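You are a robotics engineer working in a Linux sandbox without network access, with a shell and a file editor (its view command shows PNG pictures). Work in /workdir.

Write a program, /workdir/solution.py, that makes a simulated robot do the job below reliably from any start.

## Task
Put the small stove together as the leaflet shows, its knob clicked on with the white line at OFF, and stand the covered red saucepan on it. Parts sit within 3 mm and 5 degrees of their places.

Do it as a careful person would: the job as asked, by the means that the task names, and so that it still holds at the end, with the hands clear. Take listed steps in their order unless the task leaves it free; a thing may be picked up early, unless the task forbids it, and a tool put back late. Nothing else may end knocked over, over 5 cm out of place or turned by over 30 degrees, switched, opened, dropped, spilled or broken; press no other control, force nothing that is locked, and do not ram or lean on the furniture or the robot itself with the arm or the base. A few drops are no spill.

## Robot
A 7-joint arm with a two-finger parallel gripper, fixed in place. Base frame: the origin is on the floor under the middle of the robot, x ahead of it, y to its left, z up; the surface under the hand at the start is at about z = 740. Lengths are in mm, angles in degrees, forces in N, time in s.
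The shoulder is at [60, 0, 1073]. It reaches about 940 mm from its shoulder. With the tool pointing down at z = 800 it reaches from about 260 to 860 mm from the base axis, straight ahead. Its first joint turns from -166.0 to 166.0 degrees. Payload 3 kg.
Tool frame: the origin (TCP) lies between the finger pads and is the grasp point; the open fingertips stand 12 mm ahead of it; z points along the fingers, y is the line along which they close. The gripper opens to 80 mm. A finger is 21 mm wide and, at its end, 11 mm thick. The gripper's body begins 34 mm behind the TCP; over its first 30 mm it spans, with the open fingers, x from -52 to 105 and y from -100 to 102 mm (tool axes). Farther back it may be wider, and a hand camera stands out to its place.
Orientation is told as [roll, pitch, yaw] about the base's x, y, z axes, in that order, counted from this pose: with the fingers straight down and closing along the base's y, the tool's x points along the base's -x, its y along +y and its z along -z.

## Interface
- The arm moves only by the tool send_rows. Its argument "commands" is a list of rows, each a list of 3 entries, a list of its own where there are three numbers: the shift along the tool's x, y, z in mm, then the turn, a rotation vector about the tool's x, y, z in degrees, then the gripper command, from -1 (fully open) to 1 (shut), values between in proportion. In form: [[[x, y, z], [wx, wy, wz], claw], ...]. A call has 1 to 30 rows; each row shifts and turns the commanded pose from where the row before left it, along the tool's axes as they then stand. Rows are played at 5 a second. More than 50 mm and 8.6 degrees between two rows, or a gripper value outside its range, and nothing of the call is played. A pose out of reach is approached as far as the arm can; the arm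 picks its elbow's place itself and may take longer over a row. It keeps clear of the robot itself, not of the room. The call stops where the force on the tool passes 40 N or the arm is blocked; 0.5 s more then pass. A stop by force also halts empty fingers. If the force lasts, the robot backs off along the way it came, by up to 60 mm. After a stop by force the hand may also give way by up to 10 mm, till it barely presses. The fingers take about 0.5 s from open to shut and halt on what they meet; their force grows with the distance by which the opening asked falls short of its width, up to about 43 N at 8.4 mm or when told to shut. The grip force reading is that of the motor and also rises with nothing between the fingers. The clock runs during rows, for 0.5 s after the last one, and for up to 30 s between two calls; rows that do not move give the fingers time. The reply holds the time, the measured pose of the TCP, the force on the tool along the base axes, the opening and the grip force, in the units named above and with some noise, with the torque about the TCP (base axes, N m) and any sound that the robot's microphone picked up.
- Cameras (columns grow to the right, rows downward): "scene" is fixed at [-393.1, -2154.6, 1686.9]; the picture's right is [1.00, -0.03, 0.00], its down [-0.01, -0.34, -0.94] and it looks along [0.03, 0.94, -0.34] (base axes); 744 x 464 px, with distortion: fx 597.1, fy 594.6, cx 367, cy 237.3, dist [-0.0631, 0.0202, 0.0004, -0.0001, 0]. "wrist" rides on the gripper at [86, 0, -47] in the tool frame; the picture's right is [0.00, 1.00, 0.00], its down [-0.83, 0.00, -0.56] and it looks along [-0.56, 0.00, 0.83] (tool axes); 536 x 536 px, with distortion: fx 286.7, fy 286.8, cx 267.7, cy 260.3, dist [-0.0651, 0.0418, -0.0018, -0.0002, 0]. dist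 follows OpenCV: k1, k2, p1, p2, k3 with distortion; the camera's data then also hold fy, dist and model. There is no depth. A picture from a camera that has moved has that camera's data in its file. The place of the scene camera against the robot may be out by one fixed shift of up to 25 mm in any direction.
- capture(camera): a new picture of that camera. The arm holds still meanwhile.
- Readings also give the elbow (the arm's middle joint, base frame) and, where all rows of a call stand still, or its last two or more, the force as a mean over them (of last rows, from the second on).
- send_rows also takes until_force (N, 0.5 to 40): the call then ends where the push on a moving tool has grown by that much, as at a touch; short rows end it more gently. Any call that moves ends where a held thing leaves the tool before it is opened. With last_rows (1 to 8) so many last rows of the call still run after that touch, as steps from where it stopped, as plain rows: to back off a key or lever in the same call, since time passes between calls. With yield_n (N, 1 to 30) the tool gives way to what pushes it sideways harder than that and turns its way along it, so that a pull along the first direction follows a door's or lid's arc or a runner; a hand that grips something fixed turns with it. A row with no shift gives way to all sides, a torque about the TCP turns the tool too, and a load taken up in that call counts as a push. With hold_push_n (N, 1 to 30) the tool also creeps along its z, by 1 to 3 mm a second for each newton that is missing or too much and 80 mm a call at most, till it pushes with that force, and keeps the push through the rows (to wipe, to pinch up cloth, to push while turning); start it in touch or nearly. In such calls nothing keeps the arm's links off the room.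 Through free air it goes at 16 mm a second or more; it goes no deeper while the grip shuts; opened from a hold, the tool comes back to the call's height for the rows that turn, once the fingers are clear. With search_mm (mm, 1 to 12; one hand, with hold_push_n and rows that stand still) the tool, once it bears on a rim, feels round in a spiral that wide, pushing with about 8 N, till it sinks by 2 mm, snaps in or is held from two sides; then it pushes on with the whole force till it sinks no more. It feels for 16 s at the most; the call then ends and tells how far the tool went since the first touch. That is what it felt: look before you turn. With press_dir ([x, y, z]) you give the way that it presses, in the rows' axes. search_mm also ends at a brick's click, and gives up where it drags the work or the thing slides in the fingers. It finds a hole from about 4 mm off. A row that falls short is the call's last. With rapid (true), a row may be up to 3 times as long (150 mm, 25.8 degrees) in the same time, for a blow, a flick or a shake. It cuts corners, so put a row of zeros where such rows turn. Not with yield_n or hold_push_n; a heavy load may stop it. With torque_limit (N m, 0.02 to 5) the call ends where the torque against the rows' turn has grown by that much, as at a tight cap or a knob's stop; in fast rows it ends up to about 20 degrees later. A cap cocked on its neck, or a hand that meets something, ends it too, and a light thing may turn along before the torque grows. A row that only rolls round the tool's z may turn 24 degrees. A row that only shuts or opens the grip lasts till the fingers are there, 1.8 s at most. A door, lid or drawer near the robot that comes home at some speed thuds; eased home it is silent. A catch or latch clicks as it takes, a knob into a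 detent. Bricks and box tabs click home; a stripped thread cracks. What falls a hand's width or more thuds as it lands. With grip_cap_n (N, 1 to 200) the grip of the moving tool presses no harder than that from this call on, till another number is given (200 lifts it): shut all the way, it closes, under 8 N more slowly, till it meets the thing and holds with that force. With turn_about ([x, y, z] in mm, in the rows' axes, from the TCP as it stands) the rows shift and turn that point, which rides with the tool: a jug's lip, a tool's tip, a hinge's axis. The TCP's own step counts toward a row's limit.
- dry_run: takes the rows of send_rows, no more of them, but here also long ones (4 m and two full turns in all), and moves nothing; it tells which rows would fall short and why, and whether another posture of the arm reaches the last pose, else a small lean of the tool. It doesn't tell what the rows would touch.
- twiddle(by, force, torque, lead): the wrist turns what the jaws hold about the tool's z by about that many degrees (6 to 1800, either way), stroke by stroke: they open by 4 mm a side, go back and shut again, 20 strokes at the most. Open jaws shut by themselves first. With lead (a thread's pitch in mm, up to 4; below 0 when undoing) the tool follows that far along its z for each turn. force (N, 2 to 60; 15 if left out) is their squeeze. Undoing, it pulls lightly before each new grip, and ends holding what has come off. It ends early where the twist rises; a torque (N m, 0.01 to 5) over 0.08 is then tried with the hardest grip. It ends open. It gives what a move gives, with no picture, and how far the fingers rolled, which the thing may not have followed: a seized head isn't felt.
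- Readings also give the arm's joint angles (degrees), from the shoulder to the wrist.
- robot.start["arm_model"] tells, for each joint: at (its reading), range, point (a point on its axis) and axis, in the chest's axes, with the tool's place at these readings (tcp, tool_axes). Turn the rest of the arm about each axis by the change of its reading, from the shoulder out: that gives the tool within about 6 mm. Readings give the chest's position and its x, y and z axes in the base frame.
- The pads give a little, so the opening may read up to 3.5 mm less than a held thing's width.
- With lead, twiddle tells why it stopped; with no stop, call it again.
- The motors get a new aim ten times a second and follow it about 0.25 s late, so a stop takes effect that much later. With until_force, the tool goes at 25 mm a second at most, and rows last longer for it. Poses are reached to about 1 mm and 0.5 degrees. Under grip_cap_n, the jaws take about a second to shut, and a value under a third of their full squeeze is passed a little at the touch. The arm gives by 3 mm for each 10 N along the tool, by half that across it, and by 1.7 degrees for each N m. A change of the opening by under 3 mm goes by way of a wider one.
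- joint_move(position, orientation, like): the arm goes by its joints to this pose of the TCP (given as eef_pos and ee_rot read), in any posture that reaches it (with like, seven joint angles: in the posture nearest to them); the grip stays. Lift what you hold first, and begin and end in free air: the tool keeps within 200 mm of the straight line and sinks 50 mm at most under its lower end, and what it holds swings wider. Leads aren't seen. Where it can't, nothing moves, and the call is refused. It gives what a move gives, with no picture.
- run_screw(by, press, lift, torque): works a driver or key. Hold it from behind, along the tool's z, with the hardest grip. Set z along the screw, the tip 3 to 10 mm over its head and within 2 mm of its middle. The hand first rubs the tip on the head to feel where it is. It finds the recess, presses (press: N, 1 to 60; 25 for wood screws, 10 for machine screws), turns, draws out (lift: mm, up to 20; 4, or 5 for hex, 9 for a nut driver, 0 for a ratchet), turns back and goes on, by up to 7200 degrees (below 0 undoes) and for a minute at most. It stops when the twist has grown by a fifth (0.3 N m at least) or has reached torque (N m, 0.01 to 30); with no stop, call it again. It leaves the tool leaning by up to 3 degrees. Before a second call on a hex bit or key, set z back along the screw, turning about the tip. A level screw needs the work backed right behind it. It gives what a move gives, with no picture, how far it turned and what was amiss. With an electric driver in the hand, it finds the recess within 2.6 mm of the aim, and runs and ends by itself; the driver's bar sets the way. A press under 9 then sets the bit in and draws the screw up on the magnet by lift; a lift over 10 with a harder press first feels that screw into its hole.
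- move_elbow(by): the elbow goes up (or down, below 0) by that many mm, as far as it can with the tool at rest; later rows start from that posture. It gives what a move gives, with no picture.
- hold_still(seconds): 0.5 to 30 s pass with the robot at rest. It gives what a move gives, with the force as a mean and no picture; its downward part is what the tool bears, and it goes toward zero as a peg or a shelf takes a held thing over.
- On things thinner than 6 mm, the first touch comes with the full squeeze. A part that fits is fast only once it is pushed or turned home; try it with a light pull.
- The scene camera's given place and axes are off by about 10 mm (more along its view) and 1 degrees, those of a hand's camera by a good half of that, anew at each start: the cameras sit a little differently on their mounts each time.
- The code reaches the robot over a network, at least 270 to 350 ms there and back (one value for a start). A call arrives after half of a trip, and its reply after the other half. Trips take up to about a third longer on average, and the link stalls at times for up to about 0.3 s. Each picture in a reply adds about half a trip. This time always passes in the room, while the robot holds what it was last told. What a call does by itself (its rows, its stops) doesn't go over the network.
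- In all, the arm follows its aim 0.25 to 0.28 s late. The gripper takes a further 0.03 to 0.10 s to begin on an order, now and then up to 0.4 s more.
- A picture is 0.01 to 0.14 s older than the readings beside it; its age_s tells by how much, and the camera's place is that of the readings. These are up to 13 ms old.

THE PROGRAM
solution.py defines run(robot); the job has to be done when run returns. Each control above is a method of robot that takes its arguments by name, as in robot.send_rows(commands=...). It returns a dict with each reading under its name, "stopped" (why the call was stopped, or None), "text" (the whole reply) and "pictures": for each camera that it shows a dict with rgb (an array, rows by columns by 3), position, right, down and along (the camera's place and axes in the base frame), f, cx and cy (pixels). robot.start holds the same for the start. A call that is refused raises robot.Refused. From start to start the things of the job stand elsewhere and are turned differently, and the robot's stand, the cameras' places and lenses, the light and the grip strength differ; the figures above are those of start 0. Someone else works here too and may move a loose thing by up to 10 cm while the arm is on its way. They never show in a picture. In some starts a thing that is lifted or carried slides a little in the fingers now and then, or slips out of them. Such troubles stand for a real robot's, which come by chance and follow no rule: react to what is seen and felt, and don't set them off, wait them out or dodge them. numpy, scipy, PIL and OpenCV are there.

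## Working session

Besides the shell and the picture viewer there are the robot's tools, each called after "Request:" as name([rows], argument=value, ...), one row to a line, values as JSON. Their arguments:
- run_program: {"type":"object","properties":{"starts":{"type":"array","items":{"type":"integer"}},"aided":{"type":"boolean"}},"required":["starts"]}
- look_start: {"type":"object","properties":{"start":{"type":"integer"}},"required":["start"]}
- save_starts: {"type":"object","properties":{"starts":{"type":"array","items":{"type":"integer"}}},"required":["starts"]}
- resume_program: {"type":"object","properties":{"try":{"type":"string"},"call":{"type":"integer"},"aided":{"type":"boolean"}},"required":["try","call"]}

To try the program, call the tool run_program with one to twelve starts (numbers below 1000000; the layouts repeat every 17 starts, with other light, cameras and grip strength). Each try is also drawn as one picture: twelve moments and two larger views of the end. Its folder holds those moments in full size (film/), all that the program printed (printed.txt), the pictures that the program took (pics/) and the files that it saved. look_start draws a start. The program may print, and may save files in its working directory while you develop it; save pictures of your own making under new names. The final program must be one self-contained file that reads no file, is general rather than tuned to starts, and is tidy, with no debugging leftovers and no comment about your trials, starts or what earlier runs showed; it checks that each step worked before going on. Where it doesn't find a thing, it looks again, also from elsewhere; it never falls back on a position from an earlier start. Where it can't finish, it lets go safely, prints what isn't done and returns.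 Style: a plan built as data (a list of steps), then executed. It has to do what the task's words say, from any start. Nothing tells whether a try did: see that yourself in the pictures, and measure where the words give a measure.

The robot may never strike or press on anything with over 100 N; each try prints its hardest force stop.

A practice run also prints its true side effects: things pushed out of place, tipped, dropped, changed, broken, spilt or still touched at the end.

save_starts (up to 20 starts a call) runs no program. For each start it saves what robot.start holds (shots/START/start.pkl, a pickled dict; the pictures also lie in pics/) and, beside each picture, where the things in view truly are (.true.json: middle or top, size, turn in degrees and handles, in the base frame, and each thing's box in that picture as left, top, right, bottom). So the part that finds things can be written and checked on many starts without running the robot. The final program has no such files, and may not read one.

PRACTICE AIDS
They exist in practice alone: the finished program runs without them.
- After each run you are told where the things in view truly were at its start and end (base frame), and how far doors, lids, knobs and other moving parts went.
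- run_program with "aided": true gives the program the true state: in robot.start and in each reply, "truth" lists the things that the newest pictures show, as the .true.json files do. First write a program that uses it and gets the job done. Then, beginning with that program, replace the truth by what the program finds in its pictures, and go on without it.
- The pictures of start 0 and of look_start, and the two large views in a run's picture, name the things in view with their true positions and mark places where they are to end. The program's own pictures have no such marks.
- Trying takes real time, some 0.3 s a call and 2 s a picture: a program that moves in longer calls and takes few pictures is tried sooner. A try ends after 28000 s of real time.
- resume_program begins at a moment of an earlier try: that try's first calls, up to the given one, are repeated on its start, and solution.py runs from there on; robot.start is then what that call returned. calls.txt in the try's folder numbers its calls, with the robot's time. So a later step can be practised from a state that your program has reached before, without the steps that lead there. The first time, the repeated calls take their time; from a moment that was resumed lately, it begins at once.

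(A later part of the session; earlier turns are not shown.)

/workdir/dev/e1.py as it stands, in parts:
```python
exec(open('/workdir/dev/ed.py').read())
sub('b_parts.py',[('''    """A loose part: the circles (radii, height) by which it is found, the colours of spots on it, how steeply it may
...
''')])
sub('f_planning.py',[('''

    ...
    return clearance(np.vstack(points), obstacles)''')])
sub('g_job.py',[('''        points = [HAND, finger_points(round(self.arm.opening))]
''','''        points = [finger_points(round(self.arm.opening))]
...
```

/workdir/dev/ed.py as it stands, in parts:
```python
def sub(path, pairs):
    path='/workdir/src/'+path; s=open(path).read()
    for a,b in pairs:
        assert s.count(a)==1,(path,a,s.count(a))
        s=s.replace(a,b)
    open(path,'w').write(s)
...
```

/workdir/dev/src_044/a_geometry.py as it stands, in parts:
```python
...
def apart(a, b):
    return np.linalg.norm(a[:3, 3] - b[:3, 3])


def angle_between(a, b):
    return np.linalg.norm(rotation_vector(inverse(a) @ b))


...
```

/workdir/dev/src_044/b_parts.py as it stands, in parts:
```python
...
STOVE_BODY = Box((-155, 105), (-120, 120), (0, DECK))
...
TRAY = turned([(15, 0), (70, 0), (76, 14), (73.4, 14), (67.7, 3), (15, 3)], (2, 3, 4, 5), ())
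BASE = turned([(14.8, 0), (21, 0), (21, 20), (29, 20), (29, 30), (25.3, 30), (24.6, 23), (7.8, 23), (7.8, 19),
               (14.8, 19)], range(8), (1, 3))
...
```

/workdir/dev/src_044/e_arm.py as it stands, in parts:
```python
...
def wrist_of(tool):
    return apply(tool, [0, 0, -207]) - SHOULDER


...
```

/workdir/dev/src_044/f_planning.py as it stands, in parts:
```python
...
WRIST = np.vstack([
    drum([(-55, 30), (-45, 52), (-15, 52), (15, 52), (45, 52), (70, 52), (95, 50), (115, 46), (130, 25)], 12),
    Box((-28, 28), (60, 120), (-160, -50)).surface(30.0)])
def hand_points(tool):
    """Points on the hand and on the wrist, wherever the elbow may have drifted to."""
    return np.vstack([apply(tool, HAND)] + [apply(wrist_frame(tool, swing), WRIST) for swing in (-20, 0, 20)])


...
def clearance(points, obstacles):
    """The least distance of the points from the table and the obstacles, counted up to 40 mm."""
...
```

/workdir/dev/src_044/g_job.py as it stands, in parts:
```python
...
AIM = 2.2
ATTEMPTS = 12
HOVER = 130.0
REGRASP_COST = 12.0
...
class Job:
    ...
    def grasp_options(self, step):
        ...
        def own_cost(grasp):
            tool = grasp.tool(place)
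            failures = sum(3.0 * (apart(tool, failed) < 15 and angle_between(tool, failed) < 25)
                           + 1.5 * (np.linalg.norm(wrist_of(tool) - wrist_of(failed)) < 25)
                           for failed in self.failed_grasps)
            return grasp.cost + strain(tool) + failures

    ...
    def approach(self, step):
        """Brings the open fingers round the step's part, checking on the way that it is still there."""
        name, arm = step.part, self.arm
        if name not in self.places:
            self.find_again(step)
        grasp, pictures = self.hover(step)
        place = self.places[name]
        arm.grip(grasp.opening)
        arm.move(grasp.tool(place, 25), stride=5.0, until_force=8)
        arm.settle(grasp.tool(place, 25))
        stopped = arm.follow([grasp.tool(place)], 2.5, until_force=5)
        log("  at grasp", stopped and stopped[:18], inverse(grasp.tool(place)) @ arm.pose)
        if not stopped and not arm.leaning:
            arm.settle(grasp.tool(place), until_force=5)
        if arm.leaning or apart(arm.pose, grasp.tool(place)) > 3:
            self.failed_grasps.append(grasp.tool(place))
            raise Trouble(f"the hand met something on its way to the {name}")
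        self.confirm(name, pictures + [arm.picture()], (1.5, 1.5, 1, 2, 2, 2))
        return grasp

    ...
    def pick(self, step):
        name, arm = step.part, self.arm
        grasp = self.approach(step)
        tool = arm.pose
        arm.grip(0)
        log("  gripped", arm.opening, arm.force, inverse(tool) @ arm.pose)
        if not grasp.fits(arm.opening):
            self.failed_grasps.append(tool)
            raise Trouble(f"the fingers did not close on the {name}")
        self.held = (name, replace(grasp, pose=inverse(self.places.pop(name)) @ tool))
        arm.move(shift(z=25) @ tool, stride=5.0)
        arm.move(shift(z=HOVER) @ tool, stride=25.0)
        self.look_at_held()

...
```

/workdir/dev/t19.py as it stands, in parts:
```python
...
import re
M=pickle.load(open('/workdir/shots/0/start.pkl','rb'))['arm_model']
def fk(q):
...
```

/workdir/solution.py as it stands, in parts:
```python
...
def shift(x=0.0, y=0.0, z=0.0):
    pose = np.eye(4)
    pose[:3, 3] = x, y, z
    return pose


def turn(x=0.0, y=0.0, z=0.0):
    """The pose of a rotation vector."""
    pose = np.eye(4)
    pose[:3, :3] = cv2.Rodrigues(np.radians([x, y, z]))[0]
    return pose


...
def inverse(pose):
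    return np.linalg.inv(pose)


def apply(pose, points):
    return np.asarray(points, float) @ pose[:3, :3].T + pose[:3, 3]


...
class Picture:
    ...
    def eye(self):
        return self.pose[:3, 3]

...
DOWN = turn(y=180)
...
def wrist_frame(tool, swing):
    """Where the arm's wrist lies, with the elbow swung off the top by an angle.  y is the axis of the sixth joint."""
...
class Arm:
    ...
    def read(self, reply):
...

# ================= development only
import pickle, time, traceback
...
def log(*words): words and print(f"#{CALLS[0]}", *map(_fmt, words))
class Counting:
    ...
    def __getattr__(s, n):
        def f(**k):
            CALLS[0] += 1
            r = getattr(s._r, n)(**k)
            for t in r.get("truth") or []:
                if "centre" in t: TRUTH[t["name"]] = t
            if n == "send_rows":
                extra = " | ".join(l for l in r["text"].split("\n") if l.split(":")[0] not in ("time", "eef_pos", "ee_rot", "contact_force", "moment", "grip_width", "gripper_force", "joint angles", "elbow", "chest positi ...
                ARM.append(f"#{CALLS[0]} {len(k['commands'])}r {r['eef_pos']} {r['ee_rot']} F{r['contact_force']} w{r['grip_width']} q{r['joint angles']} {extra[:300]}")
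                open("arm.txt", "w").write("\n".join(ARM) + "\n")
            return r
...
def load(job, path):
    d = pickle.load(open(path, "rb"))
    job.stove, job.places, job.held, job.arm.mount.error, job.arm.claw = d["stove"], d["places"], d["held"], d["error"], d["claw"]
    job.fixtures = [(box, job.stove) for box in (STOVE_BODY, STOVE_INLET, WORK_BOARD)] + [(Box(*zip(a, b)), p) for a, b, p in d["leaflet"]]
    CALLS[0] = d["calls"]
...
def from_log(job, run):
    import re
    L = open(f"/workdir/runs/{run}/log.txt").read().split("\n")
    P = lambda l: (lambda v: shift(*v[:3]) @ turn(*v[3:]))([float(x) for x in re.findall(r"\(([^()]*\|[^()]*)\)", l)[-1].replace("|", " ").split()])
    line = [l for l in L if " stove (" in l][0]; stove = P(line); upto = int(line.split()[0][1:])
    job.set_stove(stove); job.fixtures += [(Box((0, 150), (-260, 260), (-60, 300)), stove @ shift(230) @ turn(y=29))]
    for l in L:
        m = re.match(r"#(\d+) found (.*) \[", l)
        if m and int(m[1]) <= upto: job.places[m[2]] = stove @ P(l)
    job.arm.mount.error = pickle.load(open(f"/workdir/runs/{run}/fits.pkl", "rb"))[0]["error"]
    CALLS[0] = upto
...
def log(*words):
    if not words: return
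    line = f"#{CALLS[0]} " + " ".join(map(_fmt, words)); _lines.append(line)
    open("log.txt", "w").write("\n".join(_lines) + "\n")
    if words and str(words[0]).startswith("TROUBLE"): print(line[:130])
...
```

Request:
run_program(starts=[103,104,105,106,107,108,109,110], aided=true)

```text
start 103: the program ran to its end; ended at 711 s after 394 calls; force stops 0; side effects: none; picture: runs/044_start103/film.png
truly, at the start (base frame, mm): small steel stove middle [637.0, 8.0, 794.0], turned -90.0 degrees; drip tray middle [552.0, 246.0, 753.0], turned 90.0 degrees; burner base middle [664.0, -409.0, 760.0], turned -67.0 degrees; brass flame ring middle [781.0, -363.0, 756.0], turned 9.0 degrees; burner cap middle [584.0, 356.0, 754.0], turned -79.0 degrees; small pan support middle [722.0, 345.0, 778.0], turned 100.0 degrees; red saucepan middle [552.0, -259.0, 787.0], turned -90.0 degrees; red saucepan lid middle [722.0, -204.0, 764.0], turned 90.0 degrees; stove knob middle [854.0, 25.0, 754.0], turned 99.0 degrees
truly, at the end (base frame, mm): small steel stove middle [637.0, 8.0, 794.0], turned -90.0 degrees; drip tray middle [662.0, 18.0, 828.0], turned 29.0 degrees; burner base middle [662.0, 18.0, 840.0], turned -37.0 degrees; brass flame ring middle [662.0, 17.0, 859.0], turned 24.0 degrees; small pan support middle [661.0, 18.0, 853.0], turned 90.0 degrees; red saucepan middle [681.0, 71.0, 926.0], turned 69.0 degrees; red saucepan lid middle [662.0, 18.0, 967.0], turned -165.0 degrees; stove knob middle [539.0, -64.0, 837.0], turned -89.0 degrees; white work board middle [632.0, 18.0, 743.0], turned -90.0 degrees
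#175 TROUBLE the arm was stopped: stopped in row 1: the held thing left the tool; the commanded pose is now the measured one
The stove is put together and the covered saucepan stands on it.
cpu 143
tray 0.5/0 | base 0.5/0 | ring 1.1/0 | cap 2.1/0 | support 0.5/0/0d | knob 0.5/0/1d | saucepan 1.7/0/-1d | lid 0.5/0

start 104: the program ran to its end; ended at 1239 s after 621 calls; force stops 0; side effects: none; picture: runs/044_start104/film.png
truly, at the start (base frame, mm): small steel stove middle [303.0, 385.0, 794.0], turned -45.0 degrees; drip tray middle [6.0, 517.0, 753.0], turned 30.0 degrees; burner base middle [690.0, 178.0, 759.0], turned 28.0 degrees; brass flame ring middle [667.0, 281.0, 755.0], turned 62.0 degrees; burner cap middle [288.0, 609.0, 754.0], turned -136.0 degrees; small pan support middle [140.0, 752.0, 777.0], turned -54.0 degrees; red saucepan middle [432.0, 136.0, 787.0], turned -45.0 degrees; red saucepan lid middle [513.0, 296.0, 764.0], turned 135.0 degrees; stove knob middle [197.0, 525.0, 760.0], turned -83.0 degrees; white work board middle [293.0, 389.0, 743.0], turned -45.0 degrees
truly, at the end (base frame, mm): small steel stove middle [303.0, 385.0, 794.0], turned -45.0 degrees; drip tray middle [313.0, 411.0, 828.0], turned -45.0 degrees; burner base middle [314.0, 410.0, 840.0], turned 5.0 degrees; small pan support middle [312.0, 410.0, 853.0], turned -45.0 degrees; red saucepan middle [289.0, 461.0, 926.0], turned 115.0 degrees; red saucepan lid middle [315.0, 409.0, 967.0], turned -105.0 degrees; stove knob middle [284.0, 265.0, 837.0], turned -44.0 degrees; white work board middle [293.0, 389.0, 743.0], turned -45.0 degrees
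#107 TROUBLE the arm was stopped: stopped in row 8: the held thing left the tool; the commanded pose is now the measured one
#216 TROUBLE the arm was stopped: stopped in row 9: the held thing left the tool; the commanded pose is now the measured one
#303 TROUBLE the arm was stopped: stopped in row 10: the held thing left the tool; the commanded pose is now the measured one
#425 TROUBLE the arm was stopped: stopped in row 15: the held thing left the tool; the commanded pose is now the measured one
#555 TROUBLE the arm was stopped: stopped in row 10: the held thing left the tool; the commanded pose is now the measured one
The stove is put together and the covered saucepan stands on it.
cpu 311
tray 1.6/0 | base 1.0/0 | ring 1.6/0 | cap 0.7/0 | support 1.4/0/0d | knob 0.6/0/1d | saucepan 1.0/0/0d | lid 1.8/0

start 105: the program ran to its end; ended at 1466 s after 706 calls; force stops 0; side effects: none; picture: runs/044_start105/film.png
truly, at the start (base frame, mm): small steel stove middle [482.0, 429.0, 794.0], turned -46.0 degrees; drip tray middle [254.0, 540.0, 753.0], turned 134.0 degrees; burner base middle [799.0, 156.0, 760.0], turned -143.0 degrees; brass flame ring middle [712.0, 481.0, 753.0], turned 126.0 degrees; burner cap middle [187.0, 624.0, 754.0], turned -40.0 degrees; small pan support middle [335.0, 757.0, 778.0], turned 138.0 degrees; red saucepan middle [608.0, 179.0, 787.0], turned -46.0 degrees; red saucepan lid middle [737.0, 326.0, 764.0], turned -144.0 degrees
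truly, at the end (base frame, mm): small steel stove middle [481.0, 429.0, 794.0], turned -46.0 degrees; drip tray middle [491.0, 454.0, 828.0], turned 104.0 degrees; burner base middle [491.0, 455.0, 840.0], turned 159.0 degrees; brass flame ring middle [492.0, 455.0, 859.0], turned -174.0 degrees; small pan support middle [492.0, 454.0, 853.0], turned 134.0 degrees; red saucepan middle [470.0, 506.0, 926.0], turned 114.0 degrees; red saucepan lid middle [494.0, 453.0, 967.0], turned -129.0 degrees; stove knob middle [461.0, 309.0, 837.0], turned -46.0 degrees; white work board middle [471.0, 433.0, 743.0], turned -46.0 degrees
#138 TROUBLE the arm was stopped: stopped in row 1: the held thing left the tool; the commanded pose is now the measured one
#187 TROUBLE the arm was stopped: stopped in row 2: the held thing left the tool; the commanded pose is now the measured one
#236 TROUBLE the arm was stopped: stopped in row 8: the held thing left the tool; the commanded pose is now the measured one
#279 TROUBLE the hand met something on its way to the flame ring
#302 TROUBLE the hand met something on its way to the flame ring
#329 TROUBLE the hand met something on its way to the flame ring
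#352 TROUBLE the hand met something on its way to the flame ring
#376 TROUBLE the hand met something on its way to the flame ring
#399 TROUBLE the hand met something on its way to the flame ring
#556 TROUBLE the arm was stopped: stopped in row 19: the held thing left the tool; the commanded pose is now the measured one
The stove is put together and the covered saucepan stands on it.
cpu 271
tray 1.0/0 | base 1.9/0 | ring 1.8/0 | cap 0.9/0 | support 0.9/0/0d | knob 0.9/0/0d | saucepan 1.9/0/0d | lid 2.3/0

start 106: the program ran to its end; ended at 763 s after 388 calls; force stops 0; side effects: none; picture: runs/044_start106/film.png
truly, at the start (base frame, mm): small steel stove middle [341.0, 416.0, 794.0], turned -44.0 degrees; drip tray middle [111.0, 520.0, 753.0], turned 136.0 degrees; burner base middle [723.0, 282.0, 761.0], turned -17.0 degrees; brass flame ring middle [730.0, 143.0, 750.0], turned 96.0 degrees; small pan support middle [130.0, 771.0, 778.0], turned 57.0 degrees; red saucepan middle [473.0, 169.0, 787.0], turned -44.0 degrees; red saucepan lid middle [552.0, 329.0, 764.0], turned 136.0 degrees
truly, at the end (base frame, mm): small steel stove middle [341.0, 415.0, 794.0], turned -44.0 degrees; drip tray middle [350.0, 441.0, 828.0], turned 77.0 degrees; burner base middle [351.0, 440.0, 840.0], turned 14.0 degrees; brass flame ring middle [351.0, 441.0, 859.0], turned 142.0 degrees; small pan support middle [350.0, 441.0, 853.0], turned 46.0 degrees; red saucepan middle [326.0, 492.0, 926.0], turned 116.0 degrees; red saucepan lid middle [350.0, 441.0, 967.0], turned -103.0 degrees; stove knob middle [324.0, 295.0, 837.0], turned -42.0 degrees; white work board middle [330.0, 419.0, 743.0], turned -44.0 degrees
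#228 TROUBLE the knob is not where it was
The stove is put together and the covered saucepan stands on it.
cpu 175
tray 1.7/0 | base 0.5/0 | ring 1.4/0 | cap 1.4/0 | support 1.7/0/0d | knob 0.9/0/2d | saucepan 0.7/0/0d | lid 1.7/0

start 107: the program ran to its end; ended at 857 s after 423 calls; force stops 0; side effects: none; picture: runs/044_start107/film.png
truly, at the start (base frame, mm): small steel stove middle [418.0, 506.0, 794.0], turned -48.0 degrees; drip tray middle [196.0, 627.0, 753.0], turned 132.0 degrees; burner base middle [684.0, 277.0, 761.0], turned 132.0 degrees; brass flame ring middle [765.0, 319.0, 756.0], turned 6.0 degrees; small pan support middle [256.0, 814.0, 778.0], turned 142.0 degrees; red saucepan middle [533.0, 251.0, 787.0], turned -48.0 degrees; red saucepan lid middle [623.0, 405.0, 764.0], turned 132.0 degrees
truly, at the end (base frame, mm): small steel stove middle [418.0, 506.0, 794.0], turned -48.0 degrees; drip tray middle [430.0, 530.0, 828.0], turned 98.0 degrees; burner base middle [430.0, 531.0, 840.0], turned -157.0 degrees; brass flame ring middle [430.0, 532.0, 859.0], turned -24.0 degrees; small pan support middle [430.0, 530.0, 853.0], turned 132.0 degrees; red saucepan middle [407.0, 582.0, 926.0], turned 113.0 degrees; red saucepan lid middle [431.0, 530.0, 967.0], turned -111.0 degrees; stove knob middle [393.0, 387.0, 837.0], turned -48.0 degrees; white work board middle [408.0, 510.0, 743.0], turned -48.0 degrees
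#100 TROUBLE the burner base is not where it was
The stove is put together and the covered saucepan stands on it.
cpu 218
tray 0.5/0 | base 1.3/0 | ring 2.2/0 | cap 2.2/0 | support 0.5/0/0d | knob 0.4/0/0d | saucepan 1.2/0/1d | lid 1.5/0

start 108: the program ran to its end; ended at 691 s after 382 calls; force stops 0; side effects: none; picture: runs/044_start108/film.png
truly, at the start (base frame, mm): small steel stove middle [537.0, 108.0, 794.0], turned -90.0 degrees; drip tray middle [427.0, 344.0, 753.0], turned -76.0 degrees; burner base middle [589.0, -317.0, 759.0], turned 169.0 degrees; brass flame ring middle [709.0, -267.0, 756.0], turned 33.0 degrees; burner cap middle [507.0, 612.0, 748.0], turned 15.0 degrees; small pan support middle [644.0, 464.0, 778.0], turned 176.0 degrees; red saucepan middle [452.0, -159.0, 787.0], turned -90.0 degrees; red saucepan lid middle [597.0, -103.0, 764.0], turned -91.0 degrees; stove knob middle [728.0, 218.0, 758.0], turned -135.0 degrees; white work board middle [532.0, 118.0, 743.0], turned -90.0 degrees
truly, at the end (base frame, mm): small steel stove middle [537.0, 108.0, 794.0], turned -90.0 degrees; drip tray middle [562.0, 118.0, 828.0], turned -152.0 degrees; burner base middle [562.0, 118.0, 840.0], turned -146.0 degrees; brass flame ring middle [562.0, 117.0, 859.0], turned 93.0 degrees; small pan support middle [562.0, 119.0, 853.0], turned -180.0 degrees; red saucepan middle [582.0, 171.0, 926.0], turned 70.0 degrees; red saucepan lid middle [562.0, 117.0, 967.0], turned 29.0 degrees; stove knob middle [439.0, 36.0, 837.0], turned -91.0 degrees; white work board middle [532.0, 118.0, 743.0], turned -90.0 degrees
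The stove is put together and the covered saucepan stands on it.
cpu 113
tray 0.5/0 | base 0.5/0 | ring 1.1/0 | cap 1.1/0 | support 1.1/0/0d | knob 0.5/0/-1d | saucepan 1.6/0/0d | lid 1.1/0

start 109: the program ran to its end; ended at 616 s after 349 calls; force stops 0; side effects: none; picture: runs/044_start109/film.png
truly, at the start (base frame, mm): small steel stove middle [592.0, -42.0, 794.0], turned -90.0 degrees; drip tray middle [506.0, 196.0, 753.0], turned 90.0 degrees; burner base middle [755.0, -468.0, 758.0], turned -60.0 degrees; brass flame ring middle [671.0, -441.0, 756.0], turned 6.0 degrees; burner cap middle [414.0, 397.0, 751.0], turned 141.0 degrees; small pan support middle [599.0, 403.0, 777.0], turned 78.0 degrees; red saucepan middle [525.0, -309.0, 787.0], turned -94.0 degrees; red saucepan lid middle [677.0, -254.0, 764.0], turned 90.0 degrees; stove knob middle [624.0, 239.0, 760.0], turned -164.0 degrees
truly, at the end (base frame, mm): small steel stove middle [592.0, -42.0, 794.0], turned -90.0 degrees; drip tray middle [618.0, -32.0, 828.0], turned 46.0 degrees; burner base middle [616.0, -32.0, 840.0], turned -136.0 degrees; brass flame ring middle [616.0, -32.0, 859.0], turned 36.0 degrees; small pan support middle [617.0, -32.0, 853.0], turned 0.0 degrees; red saucepan middle [637.0, 21.0, 926.0], turned 70.0 degrees; red saucepan lid middle [617.0, -32.0, 967.0], turned -180.0 degrees; stove knob middle [494.0, -114.0, 837.0], turned -92.0 degrees; white work board middle [587.0, -32.0, 743.0], turned -90.0 degrees
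The stove is put together and the covered saucepan stands on it.
cpu 102
tray 1.5/0 | base 0.5/0 | ring 0.5/0 | cap 0.5/0 | support 0.5/0/0d | knob 0.5/0/-2d | saucepan 1.6/0/0d | lid 0.5/0

start 110: the program ran to its end; ended at 904 s after 486 calls; force stops 0; side effects: none; picture: runs/044_start110/film.png
truly, at the start (base frame, mm): small steel stove middle [369.0, 464.0, 794.0], turned -45.0 degrees; drip tray middle [140.0, 572.0, 753.0], turned 135.0 degrees; burner base middle [704.0, 167.0, 755.0], turned -135.0 degrees; brass flame ring middle [747.0, 344.0, 756.0], turned -71.0 degrees; burner cap middle [-5.0, 588.0, 754.0], turned 4.0 degrees; small pan support middle [80.0, 806.0, 777.0], turned 70.0 degrees; red saucepan middle [498.0, 215.0, 787.0], turned -45.0 degrees; red saucepan lid middle [579.0, 374.0, 764.0], turned 135.0 degrees
truly, at the end (base frame, mm): small steel stove middle [369.0, 464.0, 794.0], turned -45.0 degrees; drip tray middle [378.0, 489.0, 828.0], turned 59.0 degrees; burner base middle [379.0, 489.0, 840.0], turned -90.0 degrees; brass flame ring middle [379.0, 488.0, 859.0], turned -87.0 degrees; small pan support middle [379.0, 489.0, 853.0], turned 45.0 degrees; red saucepan middle [354.0, 539.0, 926.0], turned 116.0 degrees; red saucepan lid middle [380.0, 489.0, 967.0], turned -105.0 degrees; stove knob middle [350.0, 343.0, 837.0], turned -46.0 degrees; white work board middle [358.0, 467.0, 743.0], turned -45.0 degrees
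#233 TROUBLE the arm was stopped: stopped in row 8: the held thing left the tool; the commanded pose is now the measured one
#274 TROUBLE the robot refused: it found no way there; nothing moved
The stove is put together and the covered saucepan stands on it.
cpu 173
tray 1.4/0 | base 0.7/0 | ring 0.5/0 | cap 0.5/0 | support 0.7/0/0d | knob 0.5/0/-1d | saucepan 1.5/0/1d | lid 1.0/0
```

```bash
cd /workdir; awk -F'[# ]' '$2>=186 && $2<=430' runs/044_start105/log.txt | grep -vE "remeasure|settle|measure flame ring [12]" | cut -c1-125; grep -E "^#(27[7-9]|30[1-2]|329|352|376|399) " runs/044_start105/arm.txt | cut -c1-260
```

```text
#187 TROUBLE the arm was stopped: stopped in row 2: the held thing left the tool; the commanded pose is now the measured one
#200 STEP flame ring 3
#210 found flame ring [s0.71 c0.99 n380] (181.6 -125.9 -5.7|0.3 0.4 -44.4)
#223 closely flame ring 4 [s0.66 c0.99 n948] 0 0.0 upright [s0.66 c0.99 n948] 0.0
#225 grasp flame ring 4.07 (711.0 491.4 759.7|12.2 4.4 -139.6) 58 True
#232   at grasp None (-0.9 0.1 -0.0|0.0 -0.0 0.3)
#233   measure flame ring 3 [s0.66 c0.93 n888] (0.2 -0.1 -0.2|-0.0 0.0 -0.0) 0.0
#234   gripped 55.8 [-0.8 1.1 -0.5] (0.2 0.3 -0.7|-0.1 0.0 -0.4)
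#236 TROUBLE the arm was stopped: stopped in row 8: the held thing left the tool; the commanded pose is now the measured one
#247 STEP flame ring 4
#257 found flame ring [s0.73 c0.99 n364] (222.9 -127.2 -6.2|0.5 -0.1 -44.5)
#270 closely flame ring 4 [s0.66 c0.94 n869] 0 0.1 upright [s0.66 c0.94 n869] 0.1
#272 grasp flame ring 6.49 (741.2 519.1 761.5|33.8 16.0 -126.4) 58 True
#279   at grasp None (2.2 3.4 -2.9|0.0 0.1 0.2)
#279 TROUBLE the hand met something on its way to the flame ring
#292 STEP flame ring 5
#294 grasp flame ring 10.53 (741.4 519.1 761.6|33.6 16.1 -126.5) 58 True
#302   at grasp None (4.0 4.2 -3.0|-0.1 0.2 0.2)
#302 TROUBLE the hand met something on its way to the flame ring
#310   unwound [32.4, -18.8, 4.5, 131.2, 1.4, 67.4, -1.3]
#318 STEP flame ring 6
#320 grasp flame ring 14.83 (741.5 519.3 761.5|33.5 15.7 -126.5) 58 True
#329   at grasp None (2.9 2.0 -1.6|-0.4 0.2 0.2)
#329 TROUBLE the hand met something on its way to the flame ring
#342 STEP flame ring 7
#344 grasp flame ring 19.77 (741.4 519.0 761.4|33.9 15.8 -126.4) 58 True
#352   at grasp None (3.3 3.9 -3.3|-0.2 0.3 -0.0)
#352 TROUBLE the hand met something on its way to the flame ring
#365 STEP flame ring 8
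#367 grasp flame ring 24.35 (741.3 519.1 761.4|33.9 15.8 -126.4) 58 True
#376   at grasp None (4.0 3.3 -3.9|0.1 0.3 0.1)
#376 TROUBLE the hand met something on its way to the flame ring
#389 STEP flame ring 9
#391 grasp flame ring 28.71 (741.3 519.1 761.4|33.9 15.8 -126.4) 58 True
#399   at grasp None (3.9 4.5 -4.3|-0.4 0.1 0.3)
#399 TROUBLE the hand met something on its way to the flame ring
#407   unwound [25.5, -19.0, 10.5, 131.2, 3.8, 67.5, -3.2]
#415 STEP flame ring 10
#417 grasp flame ring 32.38 (737.8 516.6 762.4|11.7 -23.0 55.2) 58 False
#424   at grasp None (0.5 -1.0 -0.0|0.3 0.1 0.1)
#425   measure flame ring 3 [s0.63 c0.85 n792] (-0.0 -0.1 0.1|-0.0 0.0 -0.0) 0.0
#426   gripped 57.0 [-0.4 0.3 -0.1] (-0.2 0.5 -0.1|-0.3 -0.2 0.1)
#429   held flame ring [s0.59 c0.44 n326] (0.2 1.1 0.1|-0.2 -0.3 -0.0)
#430 aside flame ring (346.8 429.6 821.0|0.0 0.0 44.5) 0 25
#277 1r [740.7, 519.0, 815.8] [-0.1, 29.9, -130.2] F[-0.5, -0.6, -0.9] w79.8 q[9.1, 81.0, 52.1, 55.8, -63.1, 35.8, -172.1] 
#278 6r [741.4, 518.1, 786.8] [-0.1, 29.9, -130.2] F[-0.3, -0.7, 1.1] w79.8 q[10.7, 84.4, 51.1, 52.4, -62.9, 34.3, -173.5] 
#279 11r [743.8, 516.6, 765.4] [-0.4, 29.9, -130.3] F[-0.5, 0.2, 0.1] w79.8 q[12.3, 87.6, 50.9, 48.4, -61.9, 33.9, -175.9] the forearm leant on something, up to 13 N
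#301 6r [740.4, 518.9, 786.4] [-0.1, 29.5, -129.9] F[-0.3, -0.1, -0.3] w79.8 q[9.6, 86.4, 55.6, 51.7, -67.8, 36.7, -173.1] 
#302 10r [744.9, 517.6, 766.1] [0.0, 29.9, -130.2] F[-0.2, 0.2, -0.1] w79.8 q[11.6, 89.6, 55.1, 47.2, -67.0, 35.7, -175.1] the forearm leant on something, up to 17 N
#329 10r [743.1, 519.0, 764.6] [0.3, 30.2, -130.2] F[-0.4, 0.3, 0.4] w79.8 q[21.1, 79.8, 28.6, 51.0, -32.9, 25.8, -183.4] the forearm leant on something, up to 9 N
#352 11r [744.3, 517.2, 765.7] [0.2, 30.2, -130.0] F[0.7, -1.4, -0.6] w79.8 q[17.1, 82.5, 37.3, 49.8, -44.9, 28.6, -179.9] the forearm leant on something, up to 17 N
#376 10r [744.1, 517.7, 766.8] [-0.2, 30.3, -130.1] F[0.1, -0.1, -0.4] w79.8 q[13.5, 86.2, 47.3, 48.6, -57.6, 32.1, -176.7] the forearm leant on something, up to 18 N
#399 11r [745.1, 516.6, 767.0] [0.2, 30.0, -130.3] F[-0.5, -1.5, 0.0] w79.8 q[11.8, 88.5, 53.2, 47.9, -65.4, 34.8, -174.7] the forearm leant on something, up to 20 N
```

```bash
cd /workdir; awk -F'[# ]' '$2>=262 && $2<=295' runs/044_start110/log.txt | grep -vE "remeasure|settle" | cut -c1-125; grep -E "^#(27[0-9]|28[0-4]) " runs/044_start110/arm.txt | cut -c1-160
```

```text
#263   at grasp None (0.9 1.3 0.1|-0.2 -0.2 0.0)
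#265   measure pan support 3 [s0.58 c0.95 n2593] (-0.1 -0.3 0.6|-0.2 -0.0 0.0) 3.4
#266   gripped 4.9 [-1.0 1.2 0.4] (0.0 0.1 0.2|0.2 -0.2 0.0)
#269   held pan support [s0.60 c0.91 n838] (-0.4 0.0 0.1|-0.0 0.2 -0.0)
#274 TROUBLE the robot refused: it found no way there; nothing moved
#274 STEP pan support 3
#275 aside pan support (88.7 622.9 746.0|0.0 0.0 45.1) 0 1
#278   held pan support [s0.51 c0.82 n868] (-0.2 -2.3 -2.4|-1.8 0.0 0.0)
#281   down stopped in row 25: [0.2 0.0 -2.8] (0.5 -0.5 0.7|0.5 -0.2 -0.3)
#289   unwound [74.3, -19.1, 7.9, 131.5, 3.0, 67.3, -2.5]
#291   measure pan support 2 [s0.62 c0.99 n1750] (-0.6 0.3 -1.2|-0.2 0.1 0.1) 0.3
#291 STEP pan support 4
#293 grasp pan support 0.01 (121.4 589.8 808.2|0.4 -0.3 134.9) 4.4 True
#295   measure pan support 1 [s0.63 c0.99 n813] (0.3 0.2 -0.0|-0.1 -0.0 0.1) 0.3
#272 18r [378.8, 491.3, 968.0] [0.3, -0.4, 90.0] F[-0.1, 0.3, -3.0] w4.9 q[-4.8, 30.2, 67.0, 115.9, -33.4, 56.0, -10.8] 
#273 17r [302.4, 376.1, 1119.6] [0.1, 0.3, 56.9] F[-0.7, 0.7, -2.2] w4.9 q[-63.2, 32.5, 129.0, 130.5, -25.7, 73.4, 21.6] 
#276 26r [122.8, 590.3, 867.4] [-0.1, -0.5, 134.9] F[0.5, -0.4, -2.5] w4.9 q[-49.1, -35.9, 131.1, 116.0, 38.9, 45.2, -76.3] 
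#277 7r [122.7, 591.1, 834.5] [0.4, -0.2, 134.9] F[0.2, -0.7, -1.9] w4.9 q[-51.8, -39.7, 134.4, 114.8, 42.1, 43.6, -78.2] 
#279 1r [122.0, 590.7, 834.9] [0.1, -2.2, 134.9] F[0.0, -0.3, -2.8] w4.9 q[-52.4, -38.6, 135.2, 115.9, 44.0, 42.0, -80.0] 
#280 1r [121.8, 590.7, 834.9] [0.1, -2.1, 135.0] F[0.1, 0.6, -2.6] w4.9 q[-52.4, -38.6, 135.2, 115.8, 43.9, 42.0, -80.0] 
#281 27r [122.4, 588.9, 809.3] [0.0, -2.7, 134.8] F[0.2, 0.0, -2.8] w4.9 q[-54.4, -41.0, 137.9, 115.7, 47.4, 39.6, -82.4] stopped in row 25: the force on the to
#282 1r [122.2, 589.0, 809.6] [0.0, -2.0, 135.4] F[-0.2, 0.7, 0.0] w14.6 q[-54.0, -41.3, 137.6, 115.4, 46.6, 40.0, -82.1] 
#283 5r [123.9, 588.8, 834.9] [0.1, -2.5, 134.9] F[0.5, 0.4, -0.4] w14.6 q[-52.3, -38.4, 135.0, 116.4, 44.7, 41.7, -80.8] 
#284 5r [121.9, 588.7, 864.2] [0.0, -2.5, 134.9] F[0.1, 0.0, -0.3] w14.6 q[-49.6, -35.4, 131.7, 117.0, 41.6, 43.9, -78.7] 
```

```bash
cd /workdir; cat > /tmp/f1.py <<'EOF'
import pickle, glob, sys
src=open('/workdir/solution.py').read(); exec(src.split("# ================= development only")[0].replace("log(","(lambda *a:0)("))
np.set_printoptions(precision=0, suppress=True)
st=pickle.load(open(sorted(glob.glob('/workdir/shots/*/start.pkl'))[0],'rb')); m=st['arm_model']
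J=m['joints'] if 'joints' in m else m
print(type(m), list(m)[:5] if isinstance(m,dict) else None)
chest=np.array(st['chest position'])
def fk(q):
    T=np.eye(4); out=[]
    for j,a in zip(J,q):
        p=np.array(j['point'])+chest; ax=np.array(j['axis'])
        T=T@shift(*p)@turn(*ax*(a-j['at']))@shift(*-p); out.append((apply(T,p),T[:3,:3]@ax))
    return out, apply(T,np.array(m['tcp'])+chest)
import re
L=open('/workdir/runs/044_start105/log.txt').read().split("\n")
P = lambda l: (lambda v: shift(*v[:3]) @ turn(*v[3:]))([float(x) for x in re.findall(r"\(([^()]*\|[^()]*)\)", l)[-1].replace("|", " ").split()])
stove=P([l for l in L if " stove (" in l][0]); S=inverse(stove)
for q,pos,rot in (([12.3, 87.6, 50.9, 48.4, -61.9, 33.9, -175.9],[743.8, 516.6, 765.4],[-0.4, 29.9, -130.3]),([21.1, 79.8, 28.6, 51.0, -32.9, 25.8, -183.4],[743.1, 519.0, 764.6],[0.3, 30.2, -130.2])):
    o,t=fk(q); print('tcp',apply(S,t)); print([ (i+1,apply(S,p)) for i,(p,a) in enumerate(o) if i>=3]); print('axis5',S[:3,:3]@o[4][1],'axis6',S[:3,:3]@o[5][1])
    tool=shift(*pos); tool[:3,:3]=Rotation.from_euler("xyz",rot,degrees=True).as_matrix()@DOWN[:3,:3]
    for sw in (-20,0,20):
        F=S@wrist_frame(tool,sw); print(' swing',sw,F[:3,3],(F[:3,2]*100),F[:3,1]*100, 'elbow', apply(F,[0,0,-384]))
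print([l[:90] for l in L if " found " in l][:8])
EOF
python3 /tmp/f1.py; grep -c "leant on" runs/0[34]*/arm.txt | grep -v ":0"
```

```text
<class 'dict'> ['at', 'range', 'point', 'axis', 'slides']
runs/034_start19/arm.txt:4
runs/044_start105/arm.txt:18Traceback (most recent call last):
  File "/tmp/f1.py", line 19, in <module>
    o,t=fk(q); print('tcp',apply(S,t)); print([ (i+1,apply(S,p)) for i,(p,a) in enumerate(o) if i>=3]); print('axis5',S[:3,:3]@o[4][1],'axis6',S[:3,:3]@o[5][1])
        ~~^^^
  File "/tmp/f1.py", line 11, in fk
    p=np.array(j['point'])+chest; ax=np.array(j['axis'])
               ~^^^^^^^^^
TypeError: string indices must be integers, not 'str'
```

```bash
cd /workdir; python3 - <<'EOF'
s=open('/tmp/f1.py').read()
s=s.replace("J=m['joints'] if 'joints' in m else m","J=[dict(at=a,point=p,axis=x) for a,p,x in zip(m['at'],m['point'],m['axis'])]")
open('/tmp/f1.py','w').write(s)
EOF
python3 /tmp/f1.py;  grep "leant on" runs/044_start105/arm.txt | sed 's/\[[^]]*\] F.*q/ q/' | cut -c1-170 | head -8;  grep "leant on" runs/034_start19/arm.txt | cut -c1-220
```

```text
<class 'dict'> ['at', 'range', 'point', 'axis', 'slides']
tcp [ 222. -131.   19.]
[(4, array([-324., -136.,  288.])), (5, array([  45., -155.,  155.])), (6, array([  45., -155.,  155.])), (7, array([ 173., -136.,  106.]))]
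axis5 [ 1.  0. -0.] axis6 [-0.  1. -0.]
 swing -20 [ 55. -93. 165.] [ 79. -23. -57.] [47. 83. 32.] elbow [-248.   -4.  383.]
 swing 0 [  48. -109.  160.] [ 78. -10. -61.] [30. 93. 23.] elbow [-253.  -69.  394.]
 swing 20 [  43. -133.  156.] [ 81.   1. -59.] [ 6. 99. 10.] elbow [-266. -136.  383.]
tcp [ 223. -129.   18.]
[(4, array([-315., -113.,  312.])), (5, array([  44., -139.,  153.])), (6, array([  44., -139.,  153.])), (7, array([ 173., -133.,  104.]))]
axis5 [ 1.  0. -1.] axis6 [-0.  1.  0.]
 swing -20 [ 55. -89. 162.] [ 79. -23. -57.] [46. 83. 31.] elbow [-248.   -3.  381.]
 swing 0 [  48. -106.  157.] [ 78. -10. -61.] [29. 93. 21.] elbow [-253.  -68.  393.]
 swing 20 [  44. -131.  154.] [ 81.   1. -59.] [  4. 100.   7.] elbow [-266. -134.  381.]
['#36 found saucepan [s0.80 c0.75 n1219] (-109.3 -219.9 -0.2|0.2 -0.1 -89.9)', '#36 found lid [s0.85 c0.92 n473] (85.4 -261.9 -0.3|0.2 0.2 -44.3)', '#36 found pan support [s0.71 c0.95 n1958] (99.6 327.3 0.2|0.2 0.0 -40.8)', '#36 found drip tray [s0.81 c1.00 n1321] (-110.0 228.0 -0.0|0.1 0.3 -44.3)', '#36 found burner base [s0.79 c1.00 n562] (11.4 -423.7 -0.9|13.3 5.3 -44.1)', '#36 found flame ring [s0.67 c0.97 n423] (174.6 -133.6 -2.9|-3.2 8.1 -44.3)', '#36 found knob [s0.76 c0.97 n242] (154.0 194.4 -0.3|0.0 -0.0 -95.2)', '#36 found burner cap [s0.94 c0.89 n111] (-99.2 334.9 0.2|-0.0 0.0 -44.3)']
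#279 11r [743.8, 516.6, 765.4]  q[12.3, 87.6, 50.9, 48.4, -61.9, 33.9, -175.9] the forearm leant on something, up to 13 N
#280 1r [743.8, 516.6, 765.4]  q[12.3, 87.6, 50.9, 48.4, -61.9, 33.9, -175.8] the forearm leant on something, up to 13 N
#281 6r [741.6, 518.4, 787.0]  q[11.0, 84.5, 51.0, 51.9, -61.7, 34.8, -174.6] the forearm leant on something, up to 13 N
#302 10r [744.9, 517.6, 766.1]  q[11.6, 89.6, 55.1, 47.2, -67.0, 35.7, -175.1] the forearm leant on something, up to 17 N
#303 1r [744.9, 517.6, 766.2]  q[11.6, 89.5, 55.1, 47.2, -67.0, 35.7, -175.1] the forearm leant on something, up to 17 N
#304 6r [740.8, 519.7, 786.4]  q[9.2, 87.6, 57.7, 51.2, -70.3, 37.7, -172.9] the forearm leant on something, up to 17 N
#329 10r [743.1, 519.0, 764.6]  q[21.1, 79.8, 28.6, 51.0, -32.9, 25.8, -183.4] the forearm leant on something, up to 9 N
#330 1r [743.1, 519.0, 764.7]  q[21.1, 79.8, 28.6, 51.0, -32.9, 25.8, -183.4] the forearm leant on something, up to 9 N
#275 6r [205.2, 334.7, 860.8] [0.0, -34.9, 15.7] F[-0.2, -0.7, -0.1] w41.6 q[-6.6, -34.0, 94.5, 171.7, -1.8, -4.3, 77.8] the forearm leant on something, up to 33 N | stops so far: 1 | stopped in row 6: the arm was blocke
#276 1r [205.1, 334.5, 860.8] [0.0, -34.9, 15.7] F[0.5, 0.7, -0.5] w51.7 q[-6.6, -33.9, 94.5, 171.7, -1.7, -4.3, 77.8] the forearm leant on something, up to 16 N | stops so far: 1
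#277 6r [205.6, 334.6, 861.6] [0.0, -34.9, 15.7] F[-0.4, -0.6, -0.2] w51.7 q[-6.4, -33.9, 94.2, 171.7, -1.7, -4.2, 77.7] the forearm leant on something, up to 19 N | stops so far: 2 | stopped in row 2: the arm was blocke
#278 6r [205.6, 334.6, 861.5] [0.0, -34.9, 15.7] F[0.1, 0.3, 0.4] w51.7 q[-6.4, -33.9, 94.2, 171.7, -1.7, -4.2, 77.7] the forearm leant on something, up to 11 N | stops so far: 3 | stopped in row 2: the arm was blocked (
```

```bash
cd /workdir; cat dev/t32.py; sed -n '/def logjob/,/^$/p' dev/t16.py; head -5 dev/t16.py
```

```text
exec(open('/workdir/dev/t16.py').read().split('if len(sys.argv)')[0])
print(len(HAND),len(WRIST))
def job(s,k):
    if s in (8,10):
        j=logjob(f'021_start{s}',80)
        for q in PLAN[:k]: j.places[q.part]=j.true_seat(q)
        return j
    return mkjob(s,k)
if len(sys.argv)>1 and sys.argv[1]=='firm':
  PINCH_LIMITS=()
  for s in (0,1,2,3,4,5,6,7,8,9,10,11,12,13,15):
    o=[]
    for k,st in enumerate(PLAN):
        j=job(s,k)
        if st.part not in j.places: o.append('    --  '); continue
        c,g=next(j.grasp_options(st),(np.inf,None))
        o.append(f"{c:5.1f}/{lean(j.places[st.part]@g.pose@DOWN):2.0f}" if g else '  NONE  ')
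    j=job(s,0); c,g=next(j.grasp_options(PLAN[5]),(np.inf,None))
    print(f'{s:2d}',*o,'| knob first',round(c,1),apply(inverse(j.stove),j.places['knob'][:3,3]).round(0),flush=True)
def logjob(run,upto=10**9):
    L=open(glob.glob(f'/workdir/runs/{run}*/log.txt')[0]).read().split('\n')
    P=lambda l:(lambda v:shift(*v[:3])@turn(*v[3:]))([float(x) for x in re.findall(r'\(([^()]*\|[^()]*)\)',l)[-1].replace('|',' ').split()])
    stove=P([l for l in L if ' stove (' in l][0])
    j=Job.__new__(Job); j.arm=FakeArm(); j.fixtures=[]; j.places={}; j.held=None; j.failed_grasps=[]; j.missed=[]; j.set_stove(stove); j.fixtures+=[(Box((0,150),(-260,260),(-60,300)),stove@shift(230)@turn(y=29))]
    for l in L:
        m=re.match(r'#(\d+) found (.*) \[',l)
        if m and int(m[1])<=upto: j.places[m[2]]=stove@P(l)
    return j
if len(sys.argv)==1:
  j=logjob('021_start8'); name='drip tray'; place=j.places[name]; others=j.obstacles(name); names=['body','inlet','board','leaf']+[n for n in j.places if n!=name]
  for g in GRASPS[name][::3]:
    tool=g.tool(place); c=[clearance(apply(tool,HAND),[o]) for o in others]
    if min(c)>-25 and stretch(tool)<730: print(round(bearing(apply(inverse(j.stove),tool[:3,3])-apply(inverse(j.stove),place[:3,3]))),round(tool[2,0],1),'st',round(stretch(tool)),'tw',round(twist(tool)),round(min(c)),names[np.argmin(c)],round(way_room(g,place,others)))
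exec(open('/workdir/dev/t12.py').read())
import re
def logjob(run,upto=10**9):
    L=open(glob.glob(f'/workdir/runs/{run}*/log.txt')[0]).read().split('\n')
    P=lambda l:(lambda v:shift(*v[:3])@turn(*v[3:]))([float(x) for x in re.findall(r'\(([^()]*\|[^()]*)\)',l)[-1].replace('|',' ').split()])
```

```bash
cd /workdir; (time python3 dev/t32.py firm) > /tmp/before.txt 2>&1; python3 - <<'EOF'
exec(open('/workdir/dev/ed.py').read())
sub('f_planning.py', [
("(45, 52), (70, 52), (95, 50), (115, 46), (130, 25)], 12),", "(45, 54), (70, 56), (95, 57), (115, 56), (134, 46)], 16),"),
("for swing in (-20, 0, 20)])", "for swing in (-25, 0, 25)])"),
])
sub('g_job.py', [
("""            failures = sum(3.0 * (apart(tool, failed) < 15 and angle_between(tool, failed) < 25)
                           + 1.5 * (np.linalg.norm(wrist_of(tool) - wrist_of(failed)) < 25)
                           for failed in self.failed_grasps)
""", """            failures = sum(3.0 * (apart(tool, failed) < 15 and angle_between(tool, failed) < 25)
                           + (25.0 if leant else 1.5) * (np.linalg.norm(wrist_of(tool) - wrist_of(failed)) < 25)
                           for failed, leant in self.failed_grasps)
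"""),
("            self.failed_grasps.append(grasp.tool(place))\n", "            self.failed_grasps.append((grasp.tool(place), arm.leaning))\n"),
("            self.failed_grasps.append(tool)\n", "            self.failed_grasps.append((tool, False))\n"),
("ATTEMPTS = 12\n", "ATTEMPTS = 18\n"),
])
EOF
dev/mk.sh dev/full.py; python3 dev/t32.py firm > /tmp/after.txt 2>&1; paste -d'\n' /tmp/before.txt /tmp/after.txt | cut -c1-125 | head -34
cat >> /tmp/f1.py <<'EOF'
obs=[(STOVE_BODY,stove),(TRAY,stove@shift(z=75)),(BASE,stove@shift(z=79))]
for sw in (-25,0,25,38): print(sw,[round(float(clearance(apply(wrist_frame(tool,sw),WRIST),[o])),1) for o in obs])
EOF
python3 /tmp/f1.py | tail -4
```

```text
ok
1918 162
1918 198
 0   2.8/24   0.0/ 0   2.7/29   0.1/ 2   0.0/ 0  16.9/29   0.8/ 4   0.4/10 | knob first 16.4 [146.  74.  -0.]
 0   2.8/24   0.0/ 0   2.7/29   0.1/ 2   0.0/ 0  16.9/29   0.8/ 4   0.4/10 | knob first 16.4 [146.  74.  -0.]
 1   2.0/24   0.0/14   1.5/10   0.2/ 2   0.0/ 0   8.7/10   1.1/ 3   0.4/10 | knob first 3.4 [191.   7.  -5.]
 1   2.0/24   0.0/14   1.5/10   0.2/ 2   0.0/ 0   8.7/10   1.1/ 3   0.4/10 | knob first 3.4 [191.   7.  -5.]
 2   1.0/24   0.0/12   0.0/15   2.6/25   0.1/ 3  15.1/29   1.2/ 3   0.4/10 | knob first 15.1 [ -2. 164.   1.]
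 2   1.0/24   0.0/12   0.0/15   2.6/25   0.1/ 3  15.1/29   1.2/ 3   0.4/10 | knob first 15.1 [ -2. 164.   1.]
 3   1.1/23   0.5/ 5   6.7/12   0.1/ 2   0.0/ 0  16.5/11   1.2/ 3   0.0/ 1 | knob first 14.4 [154. 194.   1.]
 3   1.1/23   0.5/ 5   6.7/12   0.1/ 2   0.0/ 0  16.5/11   1.2/ 3   0.0/ 1 | knob first 14.4 [154. 194.   1.]
 4   1.5/23   0.0/ 1   0.0/ 1   1.4/ 8   0.0/ 1  13.0/10   1.2/ 3   0.4/10 | knob first 11.9 [161. 189.  -2.]
 4   1.5/23   0.0/ 1   0.0/ 1   1.4/ 8   0.0/ 1  13.0/10   1.2/ 3   0.4/10 | knob first 11.9 [161. 189.  -2.]
 5   2.3/23   0.0/ 1   0.6/ 8   3.0/ 8   0.5/10  57.3/33   1.3/ 3   0.4/10 | knob first 57.7 [140. 133.  -1.]
 5   2.3/23   0.0/ 1   0.6/ 8   3.0/ 8   0.5/10  57.3/33   1.3/ 3   0.4/10 | knob first 57.7 [140. 133.  -1.]
 6   1.1/24   0.0/10   0.0/ 2   0.5/ 3   0.0/ 0  15.9/22   1.2/ 3   0.4/10 | knob first 15.9 [164. 100.  -3.]
 6   1.1/24   0.0/10   0.0/ 2   0.5/ 3   0.0/ 0  15.9/22   1.2/ 3   0.4/10 | knob first 15.9 [164. 100.  -3.]
 7   2.1/24   3.3/23   0.0/ 1   0.1/21   0.0/ 3   1.3/ 1   1.1/ 3   0.4/10 | knob first 0.9 [  8. 271.  -0.]
 7   2.1/24   3.3/23   0.0/ 1   0.1/21   0.0/ 3   1.3/ 1   1.1/ 3   0.4/10 | knob first 0.9 [  8. 271.  -0.]
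 8   2.1/24   0.0/ 0   1.7/12   0.1/ 3   0.4/ 3  22.1/13   1.2/ 3   0.4/10 | knob first 19.3 [149.  50.  -0.]
 8   2.1/24   0.0/ 0   1.7/12   0.1/ 3   0.4/ 3  22.1/13   1.2/ 3   0.4/10 | knob first 19.3 [149.  50.  -0.]
 9   1.8/23   0.0/ 0   0.5/10     --     0.0/ 0  10.7/ 9   0.6/ 4   0.0/ 0 | knob first 2.1 [123. 180.  -0.]
 9   1.8/23   0.0/ 0   0.5/10     --     0.0/ 0  10.7/ 9   0.6/ 4   0.0/ 0 | knob first 2.1 [123. 180.  -0.]
10   1.2/23   0.0/ 1   2.6/ 9   0.1/ 6   0.0/ 0  20.3/19   1.2/ 3   0.4/10 | knob first 19.4 [140.  33.   0.]
10   1.2/23   0.0/ 1   2.6/ 9   0.1/ 6   0.0/ 0  20.3/19   1.2/ 3   0.4/10 | knob first 19.4 [140.  33.   0.]
11   1.8/24   0.0/11   0.0/ 1   2.6/13   0.0/ 0   1.8/20   1.2/ 3   0.4/10 | knob first 1.8 [105. 185.   0.]
11   1.8/24   0.0/11   0.0/ 1   2.6/13   0.0/ 0   1.8/20   1.2/ 3   0.4/10 | knob first 1.8 [105. 185.   0.]
12   1.3/24   0.0/ 0   2.5/20   0.1/32   0.2/ 0  14.8/29   1.1/ 3   0.4/10 | knob first 15.3 [  3. 172.   1.]
12   1.3/24   0.0/ 0   2.5/20   0.1/32   0.2/ 0  14.8/29   1.1/ 3   0.4/10 | knob first 15.3 [  3. 172.   1.]
13   1.9/24   0.0/ 1   0.0/ 0   0.1/ 3   0.0/ 3  14.9/20   1.1/ 3   0.4/10 | knob first 2.9 [ 66. 163.  -0.]
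13   1.9/24   0.0/ 1   0.0/ 0   0.1/ 3   0.0/ 3  14.9/20   1.1/ 3   0.4/10 | knob first 2.9 [ 66. 163.  -0.]
15   1.5/24   0.0/ 0   9.2/45   0.1/22   0.0/ 3   2.2/11   1.1/ 3   0.0/ 0 | knob first 2.2 [196.  79.  -6.]
15   1.5/24   0.0/ 0  10.8/45   0.1/22   0.0/ 3   2.3/11   1.1/ 3   0.0/ 0 | knob first 2.2 [196.  79.  -6.]


-25 [25.4, 26.8, 40.0]
0 [27.9, 25.5, 24.8]
25 [26.1, 13.2, 4.2]
38 [19.6, 7.1, -2.2]
```

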